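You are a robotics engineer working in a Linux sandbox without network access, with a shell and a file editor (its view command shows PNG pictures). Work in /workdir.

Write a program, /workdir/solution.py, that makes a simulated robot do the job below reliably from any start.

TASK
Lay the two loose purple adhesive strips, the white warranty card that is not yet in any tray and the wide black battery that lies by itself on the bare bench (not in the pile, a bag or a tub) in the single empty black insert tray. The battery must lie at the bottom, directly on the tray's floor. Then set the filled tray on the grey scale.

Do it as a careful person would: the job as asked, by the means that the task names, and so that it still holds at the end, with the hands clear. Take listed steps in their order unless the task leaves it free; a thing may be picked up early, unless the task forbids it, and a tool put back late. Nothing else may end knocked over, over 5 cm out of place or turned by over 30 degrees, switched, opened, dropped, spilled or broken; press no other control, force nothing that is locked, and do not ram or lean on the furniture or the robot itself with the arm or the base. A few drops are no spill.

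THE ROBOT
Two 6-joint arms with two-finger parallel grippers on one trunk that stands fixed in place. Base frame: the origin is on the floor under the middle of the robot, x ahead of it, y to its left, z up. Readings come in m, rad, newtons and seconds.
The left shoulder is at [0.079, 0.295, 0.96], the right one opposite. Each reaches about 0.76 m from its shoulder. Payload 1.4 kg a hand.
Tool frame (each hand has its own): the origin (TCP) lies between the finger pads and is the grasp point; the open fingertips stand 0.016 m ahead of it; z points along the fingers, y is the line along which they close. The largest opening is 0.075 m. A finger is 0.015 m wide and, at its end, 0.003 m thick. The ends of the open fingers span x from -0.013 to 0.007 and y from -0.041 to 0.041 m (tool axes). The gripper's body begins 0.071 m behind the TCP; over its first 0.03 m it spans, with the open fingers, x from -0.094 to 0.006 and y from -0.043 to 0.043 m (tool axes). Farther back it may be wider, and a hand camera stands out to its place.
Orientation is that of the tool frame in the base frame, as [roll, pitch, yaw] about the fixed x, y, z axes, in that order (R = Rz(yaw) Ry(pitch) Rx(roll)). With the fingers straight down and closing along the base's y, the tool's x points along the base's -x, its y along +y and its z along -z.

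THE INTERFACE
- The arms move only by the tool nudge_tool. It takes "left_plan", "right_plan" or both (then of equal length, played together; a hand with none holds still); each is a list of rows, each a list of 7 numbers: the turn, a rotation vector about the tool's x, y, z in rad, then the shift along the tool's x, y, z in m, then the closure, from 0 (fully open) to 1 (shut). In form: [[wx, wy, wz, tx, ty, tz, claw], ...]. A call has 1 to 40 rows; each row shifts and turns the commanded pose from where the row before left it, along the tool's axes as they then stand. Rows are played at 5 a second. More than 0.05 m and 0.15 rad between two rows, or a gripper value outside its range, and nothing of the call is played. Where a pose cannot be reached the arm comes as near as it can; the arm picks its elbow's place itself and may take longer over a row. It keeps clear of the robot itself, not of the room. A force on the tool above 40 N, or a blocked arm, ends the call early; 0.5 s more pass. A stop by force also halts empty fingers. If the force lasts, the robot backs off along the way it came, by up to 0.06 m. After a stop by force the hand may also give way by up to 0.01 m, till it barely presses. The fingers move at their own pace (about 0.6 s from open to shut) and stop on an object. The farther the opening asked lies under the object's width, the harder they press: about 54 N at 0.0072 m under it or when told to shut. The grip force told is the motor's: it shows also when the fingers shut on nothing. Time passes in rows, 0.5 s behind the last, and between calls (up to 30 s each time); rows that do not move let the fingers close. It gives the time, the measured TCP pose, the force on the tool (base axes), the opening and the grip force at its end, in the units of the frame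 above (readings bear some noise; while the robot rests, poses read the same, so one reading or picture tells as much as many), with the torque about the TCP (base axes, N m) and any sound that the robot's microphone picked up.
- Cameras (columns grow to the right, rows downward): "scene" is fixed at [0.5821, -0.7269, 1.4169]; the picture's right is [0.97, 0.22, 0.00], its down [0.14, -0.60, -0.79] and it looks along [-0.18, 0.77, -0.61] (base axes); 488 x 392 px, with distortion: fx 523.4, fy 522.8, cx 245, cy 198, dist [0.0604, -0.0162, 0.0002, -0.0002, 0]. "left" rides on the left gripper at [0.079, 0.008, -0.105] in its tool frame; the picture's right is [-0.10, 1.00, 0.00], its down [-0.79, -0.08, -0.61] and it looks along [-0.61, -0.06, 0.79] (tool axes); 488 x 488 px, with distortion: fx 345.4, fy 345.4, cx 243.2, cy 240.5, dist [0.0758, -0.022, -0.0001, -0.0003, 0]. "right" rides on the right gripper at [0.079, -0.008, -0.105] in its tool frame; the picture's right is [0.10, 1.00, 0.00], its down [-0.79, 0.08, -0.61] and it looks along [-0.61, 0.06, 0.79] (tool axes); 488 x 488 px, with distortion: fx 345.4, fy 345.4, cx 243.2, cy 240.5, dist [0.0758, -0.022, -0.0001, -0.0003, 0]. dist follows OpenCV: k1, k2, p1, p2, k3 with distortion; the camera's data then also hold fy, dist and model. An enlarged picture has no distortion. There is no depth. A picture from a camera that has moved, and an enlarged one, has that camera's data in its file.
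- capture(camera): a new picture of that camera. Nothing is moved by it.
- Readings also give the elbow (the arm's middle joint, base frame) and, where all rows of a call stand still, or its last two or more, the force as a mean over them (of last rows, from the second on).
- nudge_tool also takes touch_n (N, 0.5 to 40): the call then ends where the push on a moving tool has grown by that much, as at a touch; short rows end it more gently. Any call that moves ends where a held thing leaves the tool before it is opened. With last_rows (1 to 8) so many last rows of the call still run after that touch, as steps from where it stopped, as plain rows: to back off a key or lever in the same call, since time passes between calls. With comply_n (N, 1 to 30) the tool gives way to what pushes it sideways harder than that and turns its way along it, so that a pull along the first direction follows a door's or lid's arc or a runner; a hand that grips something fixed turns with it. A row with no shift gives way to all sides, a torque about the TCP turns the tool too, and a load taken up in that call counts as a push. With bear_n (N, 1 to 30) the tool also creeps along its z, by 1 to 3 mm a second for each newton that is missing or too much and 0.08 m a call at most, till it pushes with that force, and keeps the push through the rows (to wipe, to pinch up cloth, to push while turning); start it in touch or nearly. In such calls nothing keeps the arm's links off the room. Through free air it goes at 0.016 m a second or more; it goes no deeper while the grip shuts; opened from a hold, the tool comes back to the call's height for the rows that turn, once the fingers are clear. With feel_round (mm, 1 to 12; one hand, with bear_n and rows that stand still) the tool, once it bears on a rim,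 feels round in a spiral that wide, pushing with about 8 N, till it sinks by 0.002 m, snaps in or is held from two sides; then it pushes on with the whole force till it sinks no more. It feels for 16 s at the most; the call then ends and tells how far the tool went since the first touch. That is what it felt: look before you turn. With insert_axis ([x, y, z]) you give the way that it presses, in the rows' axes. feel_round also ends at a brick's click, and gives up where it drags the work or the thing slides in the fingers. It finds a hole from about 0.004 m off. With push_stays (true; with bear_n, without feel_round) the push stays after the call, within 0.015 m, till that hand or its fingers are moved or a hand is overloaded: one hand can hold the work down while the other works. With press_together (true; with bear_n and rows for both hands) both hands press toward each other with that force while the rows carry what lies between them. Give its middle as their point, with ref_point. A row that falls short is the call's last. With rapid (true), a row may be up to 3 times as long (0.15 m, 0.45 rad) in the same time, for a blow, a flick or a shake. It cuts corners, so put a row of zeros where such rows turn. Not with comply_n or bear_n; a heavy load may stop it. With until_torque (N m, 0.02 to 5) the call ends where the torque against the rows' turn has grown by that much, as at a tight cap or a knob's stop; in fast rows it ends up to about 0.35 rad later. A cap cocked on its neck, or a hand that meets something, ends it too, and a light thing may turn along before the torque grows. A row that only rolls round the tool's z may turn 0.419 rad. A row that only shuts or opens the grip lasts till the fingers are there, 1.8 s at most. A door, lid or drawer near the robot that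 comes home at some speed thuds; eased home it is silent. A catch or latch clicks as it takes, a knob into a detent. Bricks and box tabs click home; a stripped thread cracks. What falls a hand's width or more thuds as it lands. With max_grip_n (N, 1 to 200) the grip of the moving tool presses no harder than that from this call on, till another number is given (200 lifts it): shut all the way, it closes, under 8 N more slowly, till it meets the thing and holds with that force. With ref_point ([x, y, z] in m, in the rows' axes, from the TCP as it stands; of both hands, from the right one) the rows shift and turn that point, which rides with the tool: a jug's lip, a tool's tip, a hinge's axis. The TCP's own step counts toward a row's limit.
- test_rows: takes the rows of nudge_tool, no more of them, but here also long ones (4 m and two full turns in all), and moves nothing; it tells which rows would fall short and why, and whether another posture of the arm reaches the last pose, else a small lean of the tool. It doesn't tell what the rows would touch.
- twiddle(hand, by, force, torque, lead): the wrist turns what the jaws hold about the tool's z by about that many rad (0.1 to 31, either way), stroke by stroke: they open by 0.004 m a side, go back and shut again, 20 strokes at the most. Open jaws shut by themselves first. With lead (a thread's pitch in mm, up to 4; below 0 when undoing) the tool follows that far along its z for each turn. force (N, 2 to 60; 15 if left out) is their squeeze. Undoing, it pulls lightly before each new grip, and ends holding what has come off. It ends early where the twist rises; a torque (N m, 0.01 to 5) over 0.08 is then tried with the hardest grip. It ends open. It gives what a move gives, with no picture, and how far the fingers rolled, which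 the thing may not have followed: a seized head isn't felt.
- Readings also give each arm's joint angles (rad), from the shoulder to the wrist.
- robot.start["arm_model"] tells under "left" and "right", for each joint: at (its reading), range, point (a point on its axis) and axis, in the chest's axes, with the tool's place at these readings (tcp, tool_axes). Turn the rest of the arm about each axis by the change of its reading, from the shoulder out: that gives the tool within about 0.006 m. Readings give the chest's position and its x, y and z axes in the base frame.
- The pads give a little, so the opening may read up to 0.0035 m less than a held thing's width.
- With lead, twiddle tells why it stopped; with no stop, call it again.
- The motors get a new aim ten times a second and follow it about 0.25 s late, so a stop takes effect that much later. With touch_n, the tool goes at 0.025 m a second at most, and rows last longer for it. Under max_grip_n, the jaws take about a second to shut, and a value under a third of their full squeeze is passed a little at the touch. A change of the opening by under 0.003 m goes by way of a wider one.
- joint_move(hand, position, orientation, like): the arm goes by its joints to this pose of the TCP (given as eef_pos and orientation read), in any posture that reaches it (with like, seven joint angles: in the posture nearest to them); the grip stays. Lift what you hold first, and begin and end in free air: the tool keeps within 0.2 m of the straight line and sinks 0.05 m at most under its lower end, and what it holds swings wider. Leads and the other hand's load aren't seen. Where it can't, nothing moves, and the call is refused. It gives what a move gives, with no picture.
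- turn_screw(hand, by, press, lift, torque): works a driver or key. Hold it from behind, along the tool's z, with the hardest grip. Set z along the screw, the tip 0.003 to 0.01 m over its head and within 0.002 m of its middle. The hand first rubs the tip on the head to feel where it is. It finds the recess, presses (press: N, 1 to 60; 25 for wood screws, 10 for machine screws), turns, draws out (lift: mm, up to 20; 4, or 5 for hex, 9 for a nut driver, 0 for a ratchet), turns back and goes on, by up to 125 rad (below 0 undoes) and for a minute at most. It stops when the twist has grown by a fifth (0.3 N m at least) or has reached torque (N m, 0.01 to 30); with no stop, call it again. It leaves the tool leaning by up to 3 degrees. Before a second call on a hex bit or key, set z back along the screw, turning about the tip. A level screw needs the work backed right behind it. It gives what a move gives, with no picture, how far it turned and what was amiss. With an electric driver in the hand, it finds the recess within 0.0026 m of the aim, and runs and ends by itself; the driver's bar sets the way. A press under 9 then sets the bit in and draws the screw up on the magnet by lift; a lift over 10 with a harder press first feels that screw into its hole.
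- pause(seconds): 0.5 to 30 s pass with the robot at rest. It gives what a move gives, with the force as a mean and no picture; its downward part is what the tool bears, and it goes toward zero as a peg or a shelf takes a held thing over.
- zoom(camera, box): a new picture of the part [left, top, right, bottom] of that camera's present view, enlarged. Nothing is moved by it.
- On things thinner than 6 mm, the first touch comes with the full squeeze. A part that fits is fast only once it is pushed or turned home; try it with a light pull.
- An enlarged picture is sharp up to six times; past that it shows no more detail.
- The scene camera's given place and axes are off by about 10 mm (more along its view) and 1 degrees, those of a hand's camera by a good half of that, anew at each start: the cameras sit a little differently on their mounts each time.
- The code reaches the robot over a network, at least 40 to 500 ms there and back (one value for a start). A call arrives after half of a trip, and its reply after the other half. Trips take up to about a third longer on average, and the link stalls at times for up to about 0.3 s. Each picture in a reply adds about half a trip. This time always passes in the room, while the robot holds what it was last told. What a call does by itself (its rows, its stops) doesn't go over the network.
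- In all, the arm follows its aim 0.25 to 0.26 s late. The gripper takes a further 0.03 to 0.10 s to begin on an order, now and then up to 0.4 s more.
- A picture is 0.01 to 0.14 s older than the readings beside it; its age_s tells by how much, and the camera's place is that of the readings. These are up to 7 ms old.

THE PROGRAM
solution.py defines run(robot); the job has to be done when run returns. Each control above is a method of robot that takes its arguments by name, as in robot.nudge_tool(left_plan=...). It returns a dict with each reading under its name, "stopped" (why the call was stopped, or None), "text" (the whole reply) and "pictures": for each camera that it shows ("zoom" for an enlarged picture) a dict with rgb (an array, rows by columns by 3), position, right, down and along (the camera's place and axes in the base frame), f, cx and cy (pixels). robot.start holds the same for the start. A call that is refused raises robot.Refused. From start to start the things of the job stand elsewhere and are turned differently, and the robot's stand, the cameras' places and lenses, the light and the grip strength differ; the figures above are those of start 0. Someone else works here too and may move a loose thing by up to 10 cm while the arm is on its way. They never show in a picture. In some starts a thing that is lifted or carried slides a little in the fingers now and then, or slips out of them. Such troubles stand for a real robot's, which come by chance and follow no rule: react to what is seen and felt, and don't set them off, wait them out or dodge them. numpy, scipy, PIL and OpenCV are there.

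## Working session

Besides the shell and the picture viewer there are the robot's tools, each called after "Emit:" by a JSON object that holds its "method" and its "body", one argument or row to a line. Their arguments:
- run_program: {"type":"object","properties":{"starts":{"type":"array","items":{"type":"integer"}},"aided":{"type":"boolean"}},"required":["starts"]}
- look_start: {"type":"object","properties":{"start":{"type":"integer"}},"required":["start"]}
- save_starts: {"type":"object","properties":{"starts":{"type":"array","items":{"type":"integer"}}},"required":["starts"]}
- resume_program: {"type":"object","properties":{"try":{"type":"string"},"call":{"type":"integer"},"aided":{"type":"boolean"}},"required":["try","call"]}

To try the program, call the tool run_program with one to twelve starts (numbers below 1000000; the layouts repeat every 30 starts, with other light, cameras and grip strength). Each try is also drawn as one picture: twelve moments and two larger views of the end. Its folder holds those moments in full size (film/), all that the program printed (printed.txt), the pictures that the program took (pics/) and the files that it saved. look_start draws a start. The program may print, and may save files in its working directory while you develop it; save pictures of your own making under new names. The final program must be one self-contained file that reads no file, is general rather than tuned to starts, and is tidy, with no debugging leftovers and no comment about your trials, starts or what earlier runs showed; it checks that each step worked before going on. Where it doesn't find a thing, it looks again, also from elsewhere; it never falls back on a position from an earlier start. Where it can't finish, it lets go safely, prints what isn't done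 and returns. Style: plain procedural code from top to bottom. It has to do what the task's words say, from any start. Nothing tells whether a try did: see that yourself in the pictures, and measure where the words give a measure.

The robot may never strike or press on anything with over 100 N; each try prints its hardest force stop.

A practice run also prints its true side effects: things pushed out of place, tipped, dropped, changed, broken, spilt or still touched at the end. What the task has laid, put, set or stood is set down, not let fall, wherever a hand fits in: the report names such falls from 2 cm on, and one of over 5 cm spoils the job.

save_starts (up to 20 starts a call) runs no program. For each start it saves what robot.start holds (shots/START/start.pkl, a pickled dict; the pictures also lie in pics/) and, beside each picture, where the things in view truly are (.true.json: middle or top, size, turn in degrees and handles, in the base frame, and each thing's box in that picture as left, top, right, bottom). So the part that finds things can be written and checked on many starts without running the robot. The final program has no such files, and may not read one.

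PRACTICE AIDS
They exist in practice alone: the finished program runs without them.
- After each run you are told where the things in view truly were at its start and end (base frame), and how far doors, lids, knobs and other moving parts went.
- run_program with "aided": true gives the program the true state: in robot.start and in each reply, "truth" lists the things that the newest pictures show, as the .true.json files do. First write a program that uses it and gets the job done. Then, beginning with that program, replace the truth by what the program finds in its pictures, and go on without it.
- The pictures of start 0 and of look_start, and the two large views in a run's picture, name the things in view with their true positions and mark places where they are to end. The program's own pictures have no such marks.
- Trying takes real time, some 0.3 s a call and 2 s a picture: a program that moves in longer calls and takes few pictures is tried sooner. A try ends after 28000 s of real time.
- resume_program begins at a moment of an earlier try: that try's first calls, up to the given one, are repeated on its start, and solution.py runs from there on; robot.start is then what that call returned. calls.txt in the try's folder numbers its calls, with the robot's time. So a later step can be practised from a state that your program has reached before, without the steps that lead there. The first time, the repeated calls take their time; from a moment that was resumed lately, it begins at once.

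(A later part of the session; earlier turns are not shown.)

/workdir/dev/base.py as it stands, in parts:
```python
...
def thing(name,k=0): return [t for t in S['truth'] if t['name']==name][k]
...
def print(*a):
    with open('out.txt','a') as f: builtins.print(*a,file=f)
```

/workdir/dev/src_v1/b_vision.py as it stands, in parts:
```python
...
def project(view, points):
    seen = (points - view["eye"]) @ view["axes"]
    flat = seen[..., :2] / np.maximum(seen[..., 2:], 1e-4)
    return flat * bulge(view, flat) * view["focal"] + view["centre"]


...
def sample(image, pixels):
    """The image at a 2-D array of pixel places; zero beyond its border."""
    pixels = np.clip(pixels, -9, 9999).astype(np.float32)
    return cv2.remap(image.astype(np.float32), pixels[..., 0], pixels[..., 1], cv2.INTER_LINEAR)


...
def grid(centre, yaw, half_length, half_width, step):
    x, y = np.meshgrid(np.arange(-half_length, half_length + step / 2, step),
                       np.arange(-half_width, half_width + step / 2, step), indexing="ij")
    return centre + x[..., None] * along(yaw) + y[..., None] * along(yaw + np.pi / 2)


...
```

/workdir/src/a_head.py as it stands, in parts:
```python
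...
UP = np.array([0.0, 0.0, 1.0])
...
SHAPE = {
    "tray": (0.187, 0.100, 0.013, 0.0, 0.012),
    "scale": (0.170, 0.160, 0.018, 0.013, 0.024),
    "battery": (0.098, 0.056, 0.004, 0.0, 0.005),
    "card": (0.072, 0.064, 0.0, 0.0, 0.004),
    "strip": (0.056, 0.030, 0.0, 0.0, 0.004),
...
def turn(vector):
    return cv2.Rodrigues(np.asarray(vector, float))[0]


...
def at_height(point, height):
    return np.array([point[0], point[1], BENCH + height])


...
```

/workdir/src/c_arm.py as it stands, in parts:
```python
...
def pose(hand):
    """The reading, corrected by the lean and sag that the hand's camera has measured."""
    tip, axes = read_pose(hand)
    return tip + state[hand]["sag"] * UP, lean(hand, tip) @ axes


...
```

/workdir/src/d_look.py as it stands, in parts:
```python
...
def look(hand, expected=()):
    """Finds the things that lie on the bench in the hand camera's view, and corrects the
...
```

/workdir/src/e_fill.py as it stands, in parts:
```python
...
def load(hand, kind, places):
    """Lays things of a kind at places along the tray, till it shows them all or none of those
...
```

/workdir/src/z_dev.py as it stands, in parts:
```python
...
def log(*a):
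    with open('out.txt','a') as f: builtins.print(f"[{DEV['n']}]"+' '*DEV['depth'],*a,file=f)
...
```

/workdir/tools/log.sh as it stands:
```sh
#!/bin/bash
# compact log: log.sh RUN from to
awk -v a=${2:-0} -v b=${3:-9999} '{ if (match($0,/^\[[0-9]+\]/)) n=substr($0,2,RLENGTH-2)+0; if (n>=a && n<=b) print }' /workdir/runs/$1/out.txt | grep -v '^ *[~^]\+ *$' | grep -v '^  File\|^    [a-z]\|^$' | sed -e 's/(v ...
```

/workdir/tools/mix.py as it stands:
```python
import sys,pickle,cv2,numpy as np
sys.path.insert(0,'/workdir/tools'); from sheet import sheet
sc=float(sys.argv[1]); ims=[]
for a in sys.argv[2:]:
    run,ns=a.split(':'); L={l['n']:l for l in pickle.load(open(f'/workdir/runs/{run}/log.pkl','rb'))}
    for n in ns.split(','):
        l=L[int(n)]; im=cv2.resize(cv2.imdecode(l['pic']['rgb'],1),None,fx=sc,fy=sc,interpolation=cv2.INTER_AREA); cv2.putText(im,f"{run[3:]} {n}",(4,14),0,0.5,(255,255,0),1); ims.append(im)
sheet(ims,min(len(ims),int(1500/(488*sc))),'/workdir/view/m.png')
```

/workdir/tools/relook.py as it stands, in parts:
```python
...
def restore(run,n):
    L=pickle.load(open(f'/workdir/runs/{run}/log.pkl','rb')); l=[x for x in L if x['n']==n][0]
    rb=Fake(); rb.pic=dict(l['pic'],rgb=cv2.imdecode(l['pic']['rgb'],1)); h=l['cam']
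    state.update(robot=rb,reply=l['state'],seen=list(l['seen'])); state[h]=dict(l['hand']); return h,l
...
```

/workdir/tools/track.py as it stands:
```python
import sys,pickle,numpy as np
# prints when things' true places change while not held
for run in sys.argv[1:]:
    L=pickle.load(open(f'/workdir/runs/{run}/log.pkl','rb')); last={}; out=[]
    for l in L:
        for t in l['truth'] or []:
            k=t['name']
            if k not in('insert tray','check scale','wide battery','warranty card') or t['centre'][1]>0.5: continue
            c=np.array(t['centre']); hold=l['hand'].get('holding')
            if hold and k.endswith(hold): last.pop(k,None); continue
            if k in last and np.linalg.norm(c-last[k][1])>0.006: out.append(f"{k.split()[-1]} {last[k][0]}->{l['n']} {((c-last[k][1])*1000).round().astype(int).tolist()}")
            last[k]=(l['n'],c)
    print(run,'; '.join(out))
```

```bash
cd /workdir && tools/log.sh 025_start27 20 70 190; python tools/track.py 025_start{1,2,3,4,12,27}; grep -h "survey\|MISS\|STOPPED\|left_behind\|END" runs/025_start{1,2,3,4,12}/out.txt | cut -c1-130 | sed 's/  */ /g; s/(left) = None//'
```

```text
[23] < look (left (<battery .561,-.067 y137 s1.01 m0.95 v1.0>)) = (<battery .555,-.066 y137 s0.94 m0.97 v1.0>)) lean=[1.6 1.1] sag=-5.4 h=28
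[28] < look (left (<battery .555,-.066 y137 s0.94 m0.97 v1.0>)) = (<battery .554,-.065 y137 s0.97 m0.95 v1.0>)) lean=[1.9 0.9] sag=-7.4 h=10
[35] < press_evenly None tip=[.552,-.065,-.000] Fz=6.2 w=.0747
[39] < grips True tip=[.555,-.066,.042] Fz=-1.2 w=.0549
[39] < pick = True 
 TRUTH batt[.553,-.058,.802] y-45 t1 stri[.605,0.11,0.76] stri[0.64,.082,0.76] card[.559,.163,0.76] tray[.431,.078,.767] y-45 t0
[39] > lay (left .663 0)
[41] < look (left (<tray .434,.073 y137 s0.96 m0.93 v0.9>)) = (<tray .434,.074 y137 s0.99 m1.00 v0.5>)) lean=[1.6 1.2] sag=-4.5 h=38
[44] < look (left (<tray .434,.074 y137 s0.99 m1.00 v0.5>)) = (<tray .445,.059 y137 s0.82 m0.85 v0.3>)) lean=[1.6 1.4] sag=-4.4 h=35
[47] < look (left (<tray .445,.059 y137 s0.82 m0.85 v0.3>)) = (<tray .434,.073 y137 s0.88 m1.00 v0.3>)) lean=[1.5 1.4] sag=-4.7 h=38
[50] < look (left (<tray .434,.073 y137 s0.88 m1.00 v0.3>)) = (<tray .445,.058 y137 s0.81 m0.77 v0.3>)) lean=[1.4 1.3] sag=-4.7 h=34
[53] < look (left (<tray .445,.058 y137 s0.81 m0.77 v0.3>)) = (<tray .433,.073 y137 s0.91 m1.00 v0.4>)) lean=[2.4 1.3] sag=-4.8 h=35
[56] < look (left (<tray .433,.073 y137 s0.91 m1.00 v0.4>)) = (<tray .446,.060 y137 s0.83 m0.80 v0.3>)) lean=[2.3 1.1] sag=-4.5 h=34
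[56] Traceback (most recent call last):
<run_path>.Unfinished: the hand cannot be lined up with the tray
[56] END cpu 8 batt[0.43,0.08,.795] y-45 t2 stri[.605,0.11,0.76] stri[0.64,.082,0.76] card[.559,.163,0.76] tray[.431,.078,.767] y-45 t0
025_start1 battery 190->207 [90, -152, 34]; card 190->207 [89, -151, 35]; battery 207->211 [7, 2, -2]; card 207->211 [6, -1, -3]; battery 211->217 [108, -143, 2]; card 211->217 [109, -143, 2]; battery 218->231 [1, -2, -16]; card 218->231 [-1, 0, -16]
025_start2 battery 195->210 [132, -183, 35]; card 195->210 [132, -184, 35]; battery 212->218 [131, -182, -3]; card 212->218 [130, -182, -4]; battery 219->232 [-15, -2, -15]; card 219->232 [-15, 0, -14]
025_start3 battery 90->100 [5, 6, 0]; battery 184->199 [81, -163, 27]; card 184->199 [82, -163, 27]; card 199->202 [6, -3, 1]; battery 202->208 [119, -144, 1]; card 202->208 [120, -145, 1]; battery 209->219 [-5, -1, -11]; card 209->219 [-5, 0, -11]
025_start4 battery 201->214 [92, -164, 31]; card 201->214 [93, -164, 30]; battery 214->218 [11, -10, -4]; card 214->218 [12, -5, -4]; battery 218->228 [96, -164, -1]; card 218->228 [100, -159, 0]; scale 218->228 [10, -5, 0]; battery 229->238 [-10, 2, -8]; card 229->238 [-10, 3, -8]
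025_start12 battery 10->13 [70, 4, 0]; battery 236->254 [119, -155, 38]; card 236->254 [119, -153, 38]; battery 254->258 [3, -5, -6]; card 254->258 [7, -5, -6]; battery 258->264 [113, -157, 0]; card 258->264 [113, -158, 1]; battery 267->275 [-1, 2, -14]; card 267->275 [-1, 2, -14]
025_start27 
[8] < survey  battery 0 card 5556 strip 0
[43] < survey  battery 138 card 6267 strip 0
[86] < left_behind (left) = False tip=[0.493,0.168,0.038] Fz=-1.7 w=0.0452
[105] < survey  battery 31 card 8746 strip 0
[124] < left_behind (left) = False tip=[0.534,0.106,0.033] Fz=-2.1 w=0.0440
[136] < survey  battery 279 card 7321 strip 1423
[157] < left_behind (left) = False tip=[0.572,0.078,0.037] Fz=-1.7 w=0.0442
[171] < survey  battery 424 card 5961 strip 2797
[234] END cpu 37 batt[0.561, -0.212, 0.782] y-90 t0 stri[0.556, -0.196, 0.785] top0.785 stri[0.56, -0.23, 0.785] top0.785 card[0.5
[8] < survey  battery 0 card 7282 strip 0
[46] < survey  battery 119 card 6418 strip 0
[87] STOPPED stopped in row 3 (left hand): the held thing left the tool; the commanded pose is now the measured one
[90] < left_behind (left) = False tip=[0.455,0.200,0.035] Fz=-2.0 w=0.0463
[105] < survey  battery 93 card 8987 strip 0
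[126] < left_behind (left) = False tip=[0.502,0.135,0.033] Fz=-2.0 w=0.0445
[142] < survey  battery 312 card 7228 strip 1473
[162] < left_behind (left) = False tip=[0.539,0.109,0.036] Fz=-1.9 w=0.0443
[177] < survey  battery 733 card 6008 strip 2920
[235] END cpu 35 batt[0.562, -0.247, 0.782] y-29 t0 stri[0.551, -0.248, 0.785] top0.785 stri[0.583, -0.26, 0.785] top0.785 card[0.
[17] < survey  battery 0 card 4972 strip 0
[55] < survey  battery 203 card 5683 strip 0
[84] < left_behind (left) = False tip=[0.526,0.127,0.036] Fz=-1.4 w=0.0457
[100] < survey  battery 50 card 8471 strip 0
[120] < left_behind (left) = False tip=[0.609,0.041,0.038] Fz=0.1 w=0.0443
[137] < survey  battery 162 card 7261 strip 1339
[155] < left_behind (left) = False tip=[0.572,0.070,0.035] Fz=-1.0 w=0.0447
[169] < survey  battery 417 card 5766 strip 2763
[222] END cpu 25 batt[0.596, -0.254, 0.782] y-16 t0 stri[0.616, -0.272, 0.785] top0.785 stri[0.579, -0.266, 0.785] top0.785 card[0
[8] < survey  battery 0 card 6151 strip 0
[42] < survey  battery 60 card 7912 strip 0
[81] < left_behind (left) = False tip=[0.528,0.197,0.036] Fz=-2.2 w=0.0453
[95] < survey  battery 50 card 8758 strip 0
[132] < left_behind (left) = False tip=[0.577,0.135,0.036] Fz=-0.1 w=0.0444
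[146] < survey  battery 199 card 7549 strip 1320
[167] < left_behind (left) = False tip=[0.612,0.107,0.037] Fz=0.5 w=0.0488
[181] < survey  battery 488 card 6507 strip 2735
[241] END cpu 46 batt[0.578, -0.22, 0.782] y-11 t0 stri[0.575, -0.214, 0.785] top0.785 stri[0.608, -0.215, 0.785] top0.785 card[0.
[8] < survey  battery 0 card 8370 strip 0
[55] < survey  battery 97 card 7830 strip 0
[96] < left_behind (left) = False tip=[0.493,0.234,0.035] Fz=-2.0 w=0.0460
[113] < survey  battery 29 card 9011 strip 0
[149] STOPPED stopped in row 12 (left hand): the held thing left the tool; the commanded pose is now the measured one
[153] < left_behind (left) = False tip=[0.541,0.170,0.038] Fz=-1.2 w=0.0452
[166] < survey  battery 185 card 7445 strip 1460
[183] < left_behind (left) = False tip=[0.575,0.142,0.037] Fz=-1.2 w=0.0440
[200] < survey  battery 404 card 6297 strip 2827
[278] END cpu 51 batt[0.592, -0.164, 0.782] y-76 t0 stri[0.584, -0.146, 0.785] top0.785 stri[0.594, -0.178, 0.785] top0.785 card[0
```

```bash
cd /workdir && grep -n "> weigh" runs/025_start4/out.txt; tools/log.sh 025_start4 185 260 200 | grep -v TRUTH
```

```text
117:[182] > weigh (right)
[187] < learn_mount (right view)) = None None
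[191] < learn_mount (right view view view)) = None ([.069,-.002,-.111] R)
[191] > find (right scale)
[193] < look (<scale .597,-.202 y49 s0.87 m1.00 v0.9>)) lean=[ 1.2 -3.2] sag=4.3 h=157
[193] < find = <scale .597,-.202 y49 s0.87 m1.00 v0.9>) 
[193] > find (right tray)
[195] < look (<tray .405,.116 y136 s1.04 m0.90 v0.9>)) lean=[ 1.6 -7.6] sag=-2.0 h=145
[195] < find = <tray .405,.116 y136 s1.04 m0.90 v0.9>) 
[195] < plan_carry (1 .800 .524 [.597,-.202,.760] 1.366) 
[195] > take_tray (right 1 .800 .524)
[198] < look (right (<tray .405,.116 y136 s1.04 m0.90 v0.9>)) = (<tray .411,.113 y137 s1.00 m0.98 v0.4>)) lean=[ 0.1 -7.3] sag=-1.4 h=55
[201] < look (right (<tray .411,.113 y137 s1.00 m0.98 v0.4>)) = (<tray .416,.116 y135 s0.84 m0.78 v0.5>)) lean=[ 0.1 -8.3] sag=1.8 h=29
[204] < touch_down None tip=[.354,.177,.005] Fz=5.2 w=.0282
[209] < grips True tip=[.354,.178,.038] Fz=-1.8 w=.0039
[209] < take_tray = .789 
[209] < turning_place [.507,-.043,.760] 
[209] > move_tray (right 1 .524 [.507,-.043,.760] .789)
[210] < grips True tip=[.378,.139,.034] Fz=-1.9 w=.0039
[211] < grips True tip=[.398,.098,.038] Fz=-1.5 w=.0039
[212] < grips True tip=[.423,.059,.036] Fz=-1.1 w=.0039
[213] < grips True tip=[.444,.018,.035] Fz=-1.9 w=.0039
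[213] < move_tray = True 
[214] < look (right (<scale .597,-.202 y49 s0.87 m1.00 v0.9>)) = ()) lean=[ 0.1 -8.3] sag=1.8 h=35
[214] > move_tray (right 1 .524 [.507,-.043,.760] 1.366)
[216] < grips True tip=[.429,-.003,.036] Fz=-1.4 w=.0039
[217] < grips True tip=[.421,-.026,.035] Fz=-1.4 w=.0039
[217] < move_tray = True 
[218] < look (right (<scale .597,-.202 y49 s0.87 m1.00 v0.9>)) = ()) lean=[ 0.1 -8.3] sag=1.8 h=35
[218] > move_tray (right 1 .524 [.597,-.202,.760] 1.366)
[223] < grips True tip=[.445,-.065,.036] Fz=-0.1 w=.0039
[225] < grips True tip=[.467,-.104,.036] Fz=-0.5 w=.0039
[226] < grips True tip=[.490,-.148,.036] Fz=0.1 w=.0039
[227] < grips True tip=[.513,-.184,.037] Fz=1.1 w=.0039
[227] < move_tray = True 
[228] < look (right (<scale .597,-.202 y49 s0.87 m1.00 v0.9>)) = ()) lean=[ 0.1 -8.3] sag=1.8 h=37
[229] < look (right (<scale .597,-.202 y49 s0.87 m1.00 v0.9>)) = ()) lean=[ 0.1 -8.3] sag=1.8 h=37
[229] > set_down (right .018)
[234] < touch_down None tip=[.516,-.185,.025] Fz=3.2 w=.0040
[237] < set_down = None 
[240] < weigh = None 
[241] END cpu 46 batt[.578,-0.22,.782] y-11 t0 stri[.575,-.214,.785] stri[.608,-.215,.785] card[.593,-.212,.784] tray[.584,-.217,.785] y-11 t0
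```

```bash
cd /workdir && python - <<'EOF'
import pickle
for r,ns in (('025_start4',(201,214,218,228,229,238)),('025_start1',(207,211,217,218)),('025_start12',(254,258,264,267)),('025_start3',(199,202,208,209))):
  L=pickle.load(open(f'/workdir/runs/{r}/log.pkl','rb'))
  for l in L:
    if l['n'] in ns:
        for t in l['truth']:
            if t['name'] in('insert tray',) and t['centre'][1]<0.5: print(r,l['n'],t['centre'],t.get('yaw'),t.get('tilt'),t.get('foot_top_z'), l['state']['right_eef_pos'],l['state']['right_moment'])
EOF
python tools/mix.py 0.75 025_start27:41,44,47 025_start4:201,214,218,228,240
```

```text
025_start4 201 [0.396, 0.113, 0.767] -45.0 0 [0.76, 0.773] [0.3452, 0.171, 0.8029] [-0.04, -0.01, -0.06]
025_start4 214 [0.488, -0.05, 0.797] -46.0 1 [0.787, 0.806] [0.4418, 0.0159, 0.8095] [-0.03, 0.04, -0.01]
025_start4 218 [0.5, -0.057, 0.793] -14.0 4 [0.779, 0.806] [0.4218, -0.0299, 0.8094] [-0.04, 0.01, -0.03]
025_start4 228 [0.594, -0.22, 0.792] -13.0 5 [0.777, 0.808] [0.5139, -0.189, 0.8106] [-0.06, -0.06, -0.02]
025_start4 229 [0.594, -0.22, 0.792] -13.0 5 [0.777, 0.808] [0.5139, -0.189, 0.8106] [-0.06, -0.06, -0.02]
025_start4 238 [0.584, -0.217, 0.785] -11.0 0 [0.778, 0.791] [0.5046, -0.1874, 0.8424] [0.08, 0.03, -0.01]
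025_start1 207 [0.45, -0.074, 0.801] -47.0 1 [0.793, 0.808] [0.5135, -0.1338, 0.814] [-0.03, -0.08, 0.02]
025_start1 211 [0.452, -0.075, 0.799] -88.0 0 [0.792, 0.806] [0.458, -0.1609, 0.8126] [-0.05, 0.06, 0.09]
025_start1 217 [0.56, -0.218, 0.8] -88.0 1 [0.792, 0.808] [0.5662, -0.3058, 0.8127] [-0.11, -0.03, -0.08]
025_start1 218 [0.56, -0.218, 0.8] -88.0 1 [0.792, 0.808] [0.5662, -0.3058, 0.8127] [-0.11, -0.03, -0.08]
025_start12 254 [0.478, -0.004, 0.804] -48.0 0 [0.796, 0.812] [0.537, -0.0719, 0.8201] [-0.11, -0.09, -0.04]
025_start12 258 [0.48, -0.009, 0.798] -76.0 3 [0.787, 0.809] [0.4984, -0.0931, 0.8159] [-0.09, 0.05, 0.01]
025_start12 264 [0.593, -0.167, 0.799] -76.0 3 [0.788, 0.809] [0.6126, -0.2551, 0.8151] [-0.04, -0.07, -0.05]
025_start12 267 [0.593, -0.167, 0.799] -76.0 3 [0.788, 0.809] [0.6127, -0.2542, 0.8153] [-0.09, -0.04, -0.02]
025_start3 199 [0.477, -0.121, 0.793] -45.0 1 [0.784, 0.803] [0.4228, -0.0456, 0.8102] [0.01, 0.07, -0.03]
025_start3 202 [0.483, -0.121, 0.794] -16.0 2 [0.784, 0.804] [0.4, -0.0806, 0.8103] [-0.02, 0.07, 0.02]
025_start3 208 [0.603, -0.265, 0.795] -16.0 2 [0.785, 0.806] [0.5203, -0.2275, 0.8106] [-0.02, 0.02, -0.02]
025_start3 209 [0.603, -0.265, 0.795] -16.0 2 [0.785, 0.806] [0.5203, -0.2275, 0.8106] [-0.02, 0.02, -0.02]
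```

View /workdir/view/m.png

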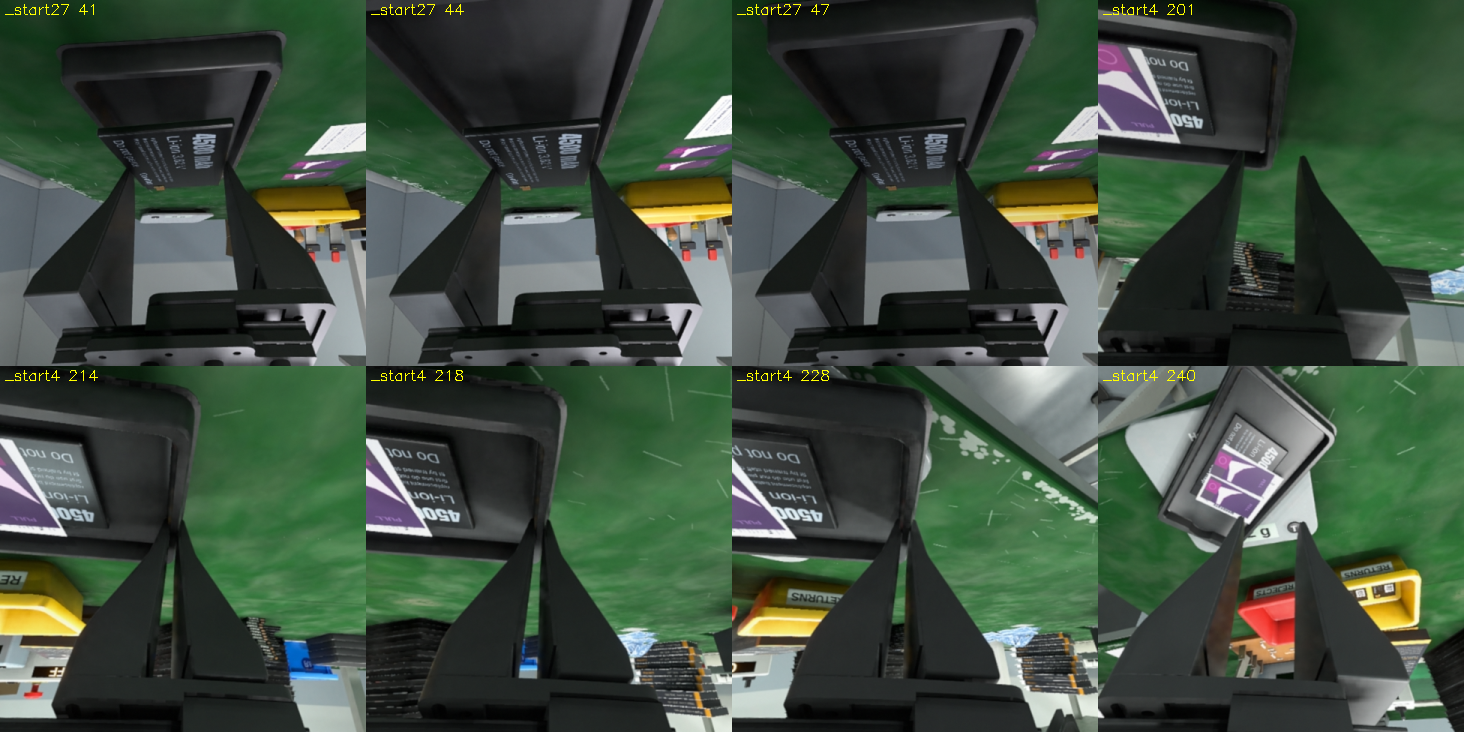

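```bash
cd /workdir && cat > tools/tm.py <<'EOF'
import pickle,sys,re,time
exec(open('/workdir/tools/relook.py').read().split("if __name__")[0])
def pattern(view, thing, half_length, half_width, height):
    pixels = project(view, grid(at_height(thing["at"], height), thing["yaw"], half_length, half_width, 0.001))
    free = sample(view["free"], pixels)
    light = np.log(sample(view["rgb"][..., 1], pixels) + 30) * free
    fine, coarse = (cv2.GaussianBlur(light, (0, 0), s) / (cv2.GaussianBlur(free, (0, 0), s) + 1e-3) for s in (S1, S2))
    return ((fine - coarse) * free)[::2, ::2].astype(np.float32)
def recognise(view, tray, mark):
    whole = pattern(view, tray, 0.15, 0.15, 0.006)
    best = np.full(np.array(whole.shape) - mark.shape + 1, -1.0); out=[]
    c=(whole.shape[0]-1)/2
    for degrees in range(0, 360, 3):
        M=cv2.getRotationMatrix2D((c,c), degrees, 1)
        turned = cv2.warpAffine(whole, M, whole.shape)
        score = cv2.matchTemplate(turned+1e-2*NOISE, mark, cv2.TM_CCOEFF_NORMED)
        _, top, _, (col,row) = cv2.minMaxLoc(score)
        p=np.array([row+(mark.shape[0]-1)/2-c, col+(mark.shape[1]-1)/2-c])*0.002
        yaw=SG*np.radians(degrees)
        out.append((top,(turn(yaw*UP)[:2,:2]@p*1000).round(),degrees))
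    out.sort(key=lambda x:-x[0]); second=[o for o in out if np.linalg.norm(o[1]-out[0][1])>20][0]
    return out[0],second
NOISE=np.random.default_rng(0).normal(size=(151,151)).astype(np.float32); SG=-1
S1,S2=float(sys.argv[1]),float(sys.argv[2])
for run in sys.argv[3:]:
    txt=open(f'/workdir/runs/{run}/out.txt').read()
    picks=[(int(n),k) for n,k in re.findall(r'\[(\d+)\] +> pick \(left <(\w+)',txt)]
    surveys=[int(n) for n in re.findall(r'\[(\d+)\] *< survey',txt)]
    ns=[l['n'] for l in pickle.load(open(f'/workdir/runs/{run}/log.pkl','rb'))]
    marks={}; SV={}
    for n,k in picks:
        h,l=restore(run,min(m for m in ns if m>n)); v,T=look(h); T=[t for t in T if t['kind']==k]
        if not T: continue
        t=min(T,key=lambda t:np.linalg.norm(t['at']-pose(h)[0])); L,W,H=SHAPE[k][:3]
        marks[n]=(k,pattern(v,t,L/2-0.003,W/2-0.003,H))
    for n in surveys:
        h,l=restore(run,n); v,T=look(h); SV[n]=(v,[t for t in T if t['kind']=='tray'][0])
    for n,(k,m) in marks.items():
        r=f'{run} {k:7s}'
        for s in (max(x for x in surveys if x<=n),min([x for x in surveys if x>n],default=None)):
            if s is None: continue
            t0=time.time(); a,b=recognise(*SV[s],m); r+=f' | {a[0]:.2f} {a[1]} {a[2]} 2nd {b[0]:.2f} {b[1]}'
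        print(r, f'{time.time()-t0:.2f}s')
EOF
python tools/tm.py 1.2 5 025_start{1,2,3,4,12}
```

```text
025_start1 battery | 0.52 [ 88. -51.] 180 2nd 0.51 [-80. -19.] | 0.59 [54. 19.] 180 2nd 0.58 [ 6. -1.] 0.05s
025_start1 card    | 0.57 [-84. -73.] 282 2nd 0.51 [ 76. -13.] | 0.57 [-84. -73.] 282 2nd 0.50 [ 74. -13.] 0.05s
025_start1 strip   | 0.66 [24. 19.] 114 2nd 0.57 [-90.   3.] | 0.86 [18.  3.] 84 2nd 0.58 [-65.  30.] 0.05s
025_start1 strip   | 0.88 [18.  3.] 84 2nd 0.63 [-65.  30.] | 0.91 [-16.   0.] 87 2nd 0.89 [20.  3.] 0.05s
025_start2 battery | 0.48 [-108.  -52.] 264 2nd 0.45 [ 82. -51.] | 0.61 [14.  1.] 0 2nd 0.48 [ 89. -50.] 0.06s
025_start2 card    | 0.57 [-84. -73.] 282 2nd 0.50 [-117.   35.] | 0.60 [-1. -1.] 186 2nd 0.56 [-84. -73.] 0.05s
025_start2 strip   | 0.67 [23. 19.] 108 2nd 0.60 [-67.  30.] | 0.86 [20.  2.] 87 2nd 0.59 [-67.  30.] 0.05s
025_start2 strip   | 0.91 [20.  2.] 87 2nd 0.61 [-65.  30.] | 0.92 [21.  6.] 81 2nd 0.88 [-13.   2.] 0.05s
025_start3 battery | 0.51 [-106.  -53.] 261 2nd 0.47 [29. 18.] | 0.60 [ 2. -3.] 0 2nd 0.52 [ -62. -102.] 0.06s
025_start3 card    | 0.58 [-84. -73.] 282 2nd 0.55 [-117.   35.] | 0.60 [-87. -73.] 285 2nd 0.54 [-86.  74.] 0.06s
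025_start3 strip   | 0.62 [28. 20.] 117 2nd 0.61 [-66.  28.] | 0.88 [16.  5.] 90 2nd 0.61 [-66.  28.] 0.05s
025_start3 strip   | 0.85 [17.  5.] 96 2nd 0.59 [-67.  28.] | 0.87 [18.  5.] 90 2nd 0.75 [-19.   2.] 0.05s
025_start4 battery | 0.52 [-110.  -52.] 267 2nd 0.49 [ 82. -51.] | 0.55 [8. 3.] 0 2nd 0.52 [-106.  -51.] 0.06s
025_start4 card    | 0.60 [-84. -73.] 282 2nd 0.54 [-117.   35.] | 0.60 [-84. -73.] 282 2nd 0.56 [ 74. -13.] 0.06s
025_start4 strip   | 0.69 [25. 15.] 105 2nd 0.66 [-23.  16.] | 0.88 [18.  1.] 90 2nd 0.69 [-10.  15.] 0.05s
025_start4 strip   | 0.89 [18.  1.] 90 2nd 0.67 [-10.  15.] | 0.89 [16.  2.] 87 2nd 0.88 [-16.   1.] 0.05s
025_start12 battery | 0.50 [-106.  -55.] 264 2nd 0.47 [  14. -101.] | 0.57 [ 4. -1.] 0 2nd 0.54 [56. 21.] 0.06s
025_start12 battery | 0.53 [  14. -103.] 84 2nd 0.50 [-106.  -51.] | 0.63 [2. 1.] 0 2nd 0.58 [53. 22.] 0.06s
025_start12 card    | 0.50 [-87. -72.] 288 2nd 0.48 [-115.   37.] | 0.57 [ 1. -5.] 180 2nd 0.51 [-86. -71.] 0.06s
025_start12 strip   | 0.71 [22. 17.] 102 2nd 0.62 [-25.  14.] | 0.87 [14.  2.] 93 2nd 0.65 [-12.  14.] 0.05s
025_start12 strip   | 0.89 [14.  2.] 93 2nd 0.62 [-12.  14.] | 0.92 [-14.   2.] 87 2nd 0.88 [18.  4.] 0.05s
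```

```bash
cd /workdir && sed -i 's/return ((fine - coarse) \* free)\[::2, ::2\].astype(np.float32)/return np.tanh((fine - coarse) * free \/ TH)[::SUB, ::SUB].astype(np.float32)/; s/)\*0.002$/)*0.001*SUB/; s/size=(151,151)/size=(301,301)/; s/1e-2\*NOISE/NZ*NOISE[::SUB,::SUB]/; s/^S1,S2=.*/S1,S2,SUB,TH,NZ=eval(sys.argv[1])/; s/for run in sys.argv\[3:\]/for run in sys.argv[2:]/' tools/tm.py && python tools/tm.py 0.7,2,1,0.05,0.2 025_start{1,2,3,4,12} | cut -c5-
```

```text
start1 battery | 0.31 [ -1. -69.] 0 2nd 0.30 [ 7. 69.] | 0.70 [6. 0.] 0 2nd 0.43 [32. 19.] 0.21s
start1 card    | 0.28 [ 10. -13.] 90 2nd 0.26 [111. -19.] | 0.46 [0. 1.] 183 2nd 0.27 [116. -16.] 0.20s
start1 strip   | 0.48 [-68. -27.] 285 2nd 0.45 [25. 19.] | 0.77 [19.  3.] 84 2nd 0.47 [-66.  30.] 0.17s
start1 strip   | 0.77 [19.  3.] 84 2nd 0.51 [-66.  30.] | 0.79 [-15.   0.] 84 2nd 0.78 [19.  3.] 0.16s
start2 battery | 0.29 [26. 26.] 0 2nd 0.28 [-26. -26.] | 0.72 [13.  0.] 0 2nd 0.39 [31. 19.] 0.20s
start2 card    | 0.27 [116. -17.] 0 2nd 0.24 [ 66. -19.] | 0.66 [-2.  1.] 183 2nd 0.29 [116. -15.] 0.20s
start2 strip   | 0.47 [-68. -27.] 285 2nd 0.44 [-67.  31.] | 0.74 [20.  2.] 87 2nd 0.46 [-68. -27.] 0.16s
start2 strip   | 0.77 [20.  2.] 87 2nd 0.48 [-68. -27.] | 0.82 [22.  7.] 81 2nd 0.77 [-13.   2.] 0.16s
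start3 battery | 0.30 [-24. -69.] 0 2nd 0.28 [59. 69.] | 0.60 [ 0. -3.] 0 2nd 0.34 [20. 16.] 0.20s
start3 card    | 0.26 [91. 11.] 0 2nd 0.24 [ 25. -56.] | 0.47 [4. 3.] 183 2nd 0.30 [ 92. -12.] 0.23s
start3 strip   | 0.47 [-68. -28.] 285 2nd 0.46 [-66.  30.] | 0.83 [17.  5.] 90 2nd 0.46 [-67. -27.] 0.18s
start3 strip   | 0.81 [17.  5.] 90 2nd 0.45 [-66.  30.] | 0.81 [18.  5.] 90 2nd 0.75 [-19.   2.] 0.17s
start4 battery | 0.30 [ 48. -26.] 180 2nd 0.30 [-30. -69.] | 0.68 [7. 4.] 0 2nd 0.40 [25. 23.] 0.23s
start4 card    | 0.28 [ 83. -10.] 180 2nd 0.24 [33. 57.] | 0.59 [ 0. -4.] 180 2nd 0.28 [91. -5.] 0.27s
start4 strip   | 0.48 [-66.  30.] 12 2nd 0.45 [24. 15.] | 0.81 [19.  1.] 84 2nd 0.50 [-10.  15.] 0.22s
start4 strip   | 0.82 [19.  1.] 84 2nd 0.49 [-10.  15.] | 0.81 [17.  2.] 87 2nd 0.76 [-16.  -0.] 0.20s
start12 battery | 0.34 [-29. -25.] 180 2nd 0.31 [-61. -69.] | 0.52 [2. 1.] 0 2nd 0.36 [49. 69.] 0.25s
start12 battery | 0.32 [58. 68.] 180 2nd 0.30 [-61. -68.] | 0.69 [2. 1.] 0 2nd 0.39 [28. 20.] 0.25s
start12 card    | 0.33 [ 82. -10.] 180 2nd 0.23 [10. 69.] | 0.59 [ 0. -4.] 177 2nd 0.26 [91. -8.] 0.23s
start12 strip   | 0.49 [23. 17.] 99 2nd 0.47 [-67.  31.] | 0.82 [15.  2.] 90 2nd 0.47 [-68. -26.] 0.21s
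start12 strip   | 0.82 [15.  2.] 90 2nd 0.49 [-69. -27.] | 0.80 [19.  4.] 87 2nd 0.58 [-15.   3.] 0.21s
```

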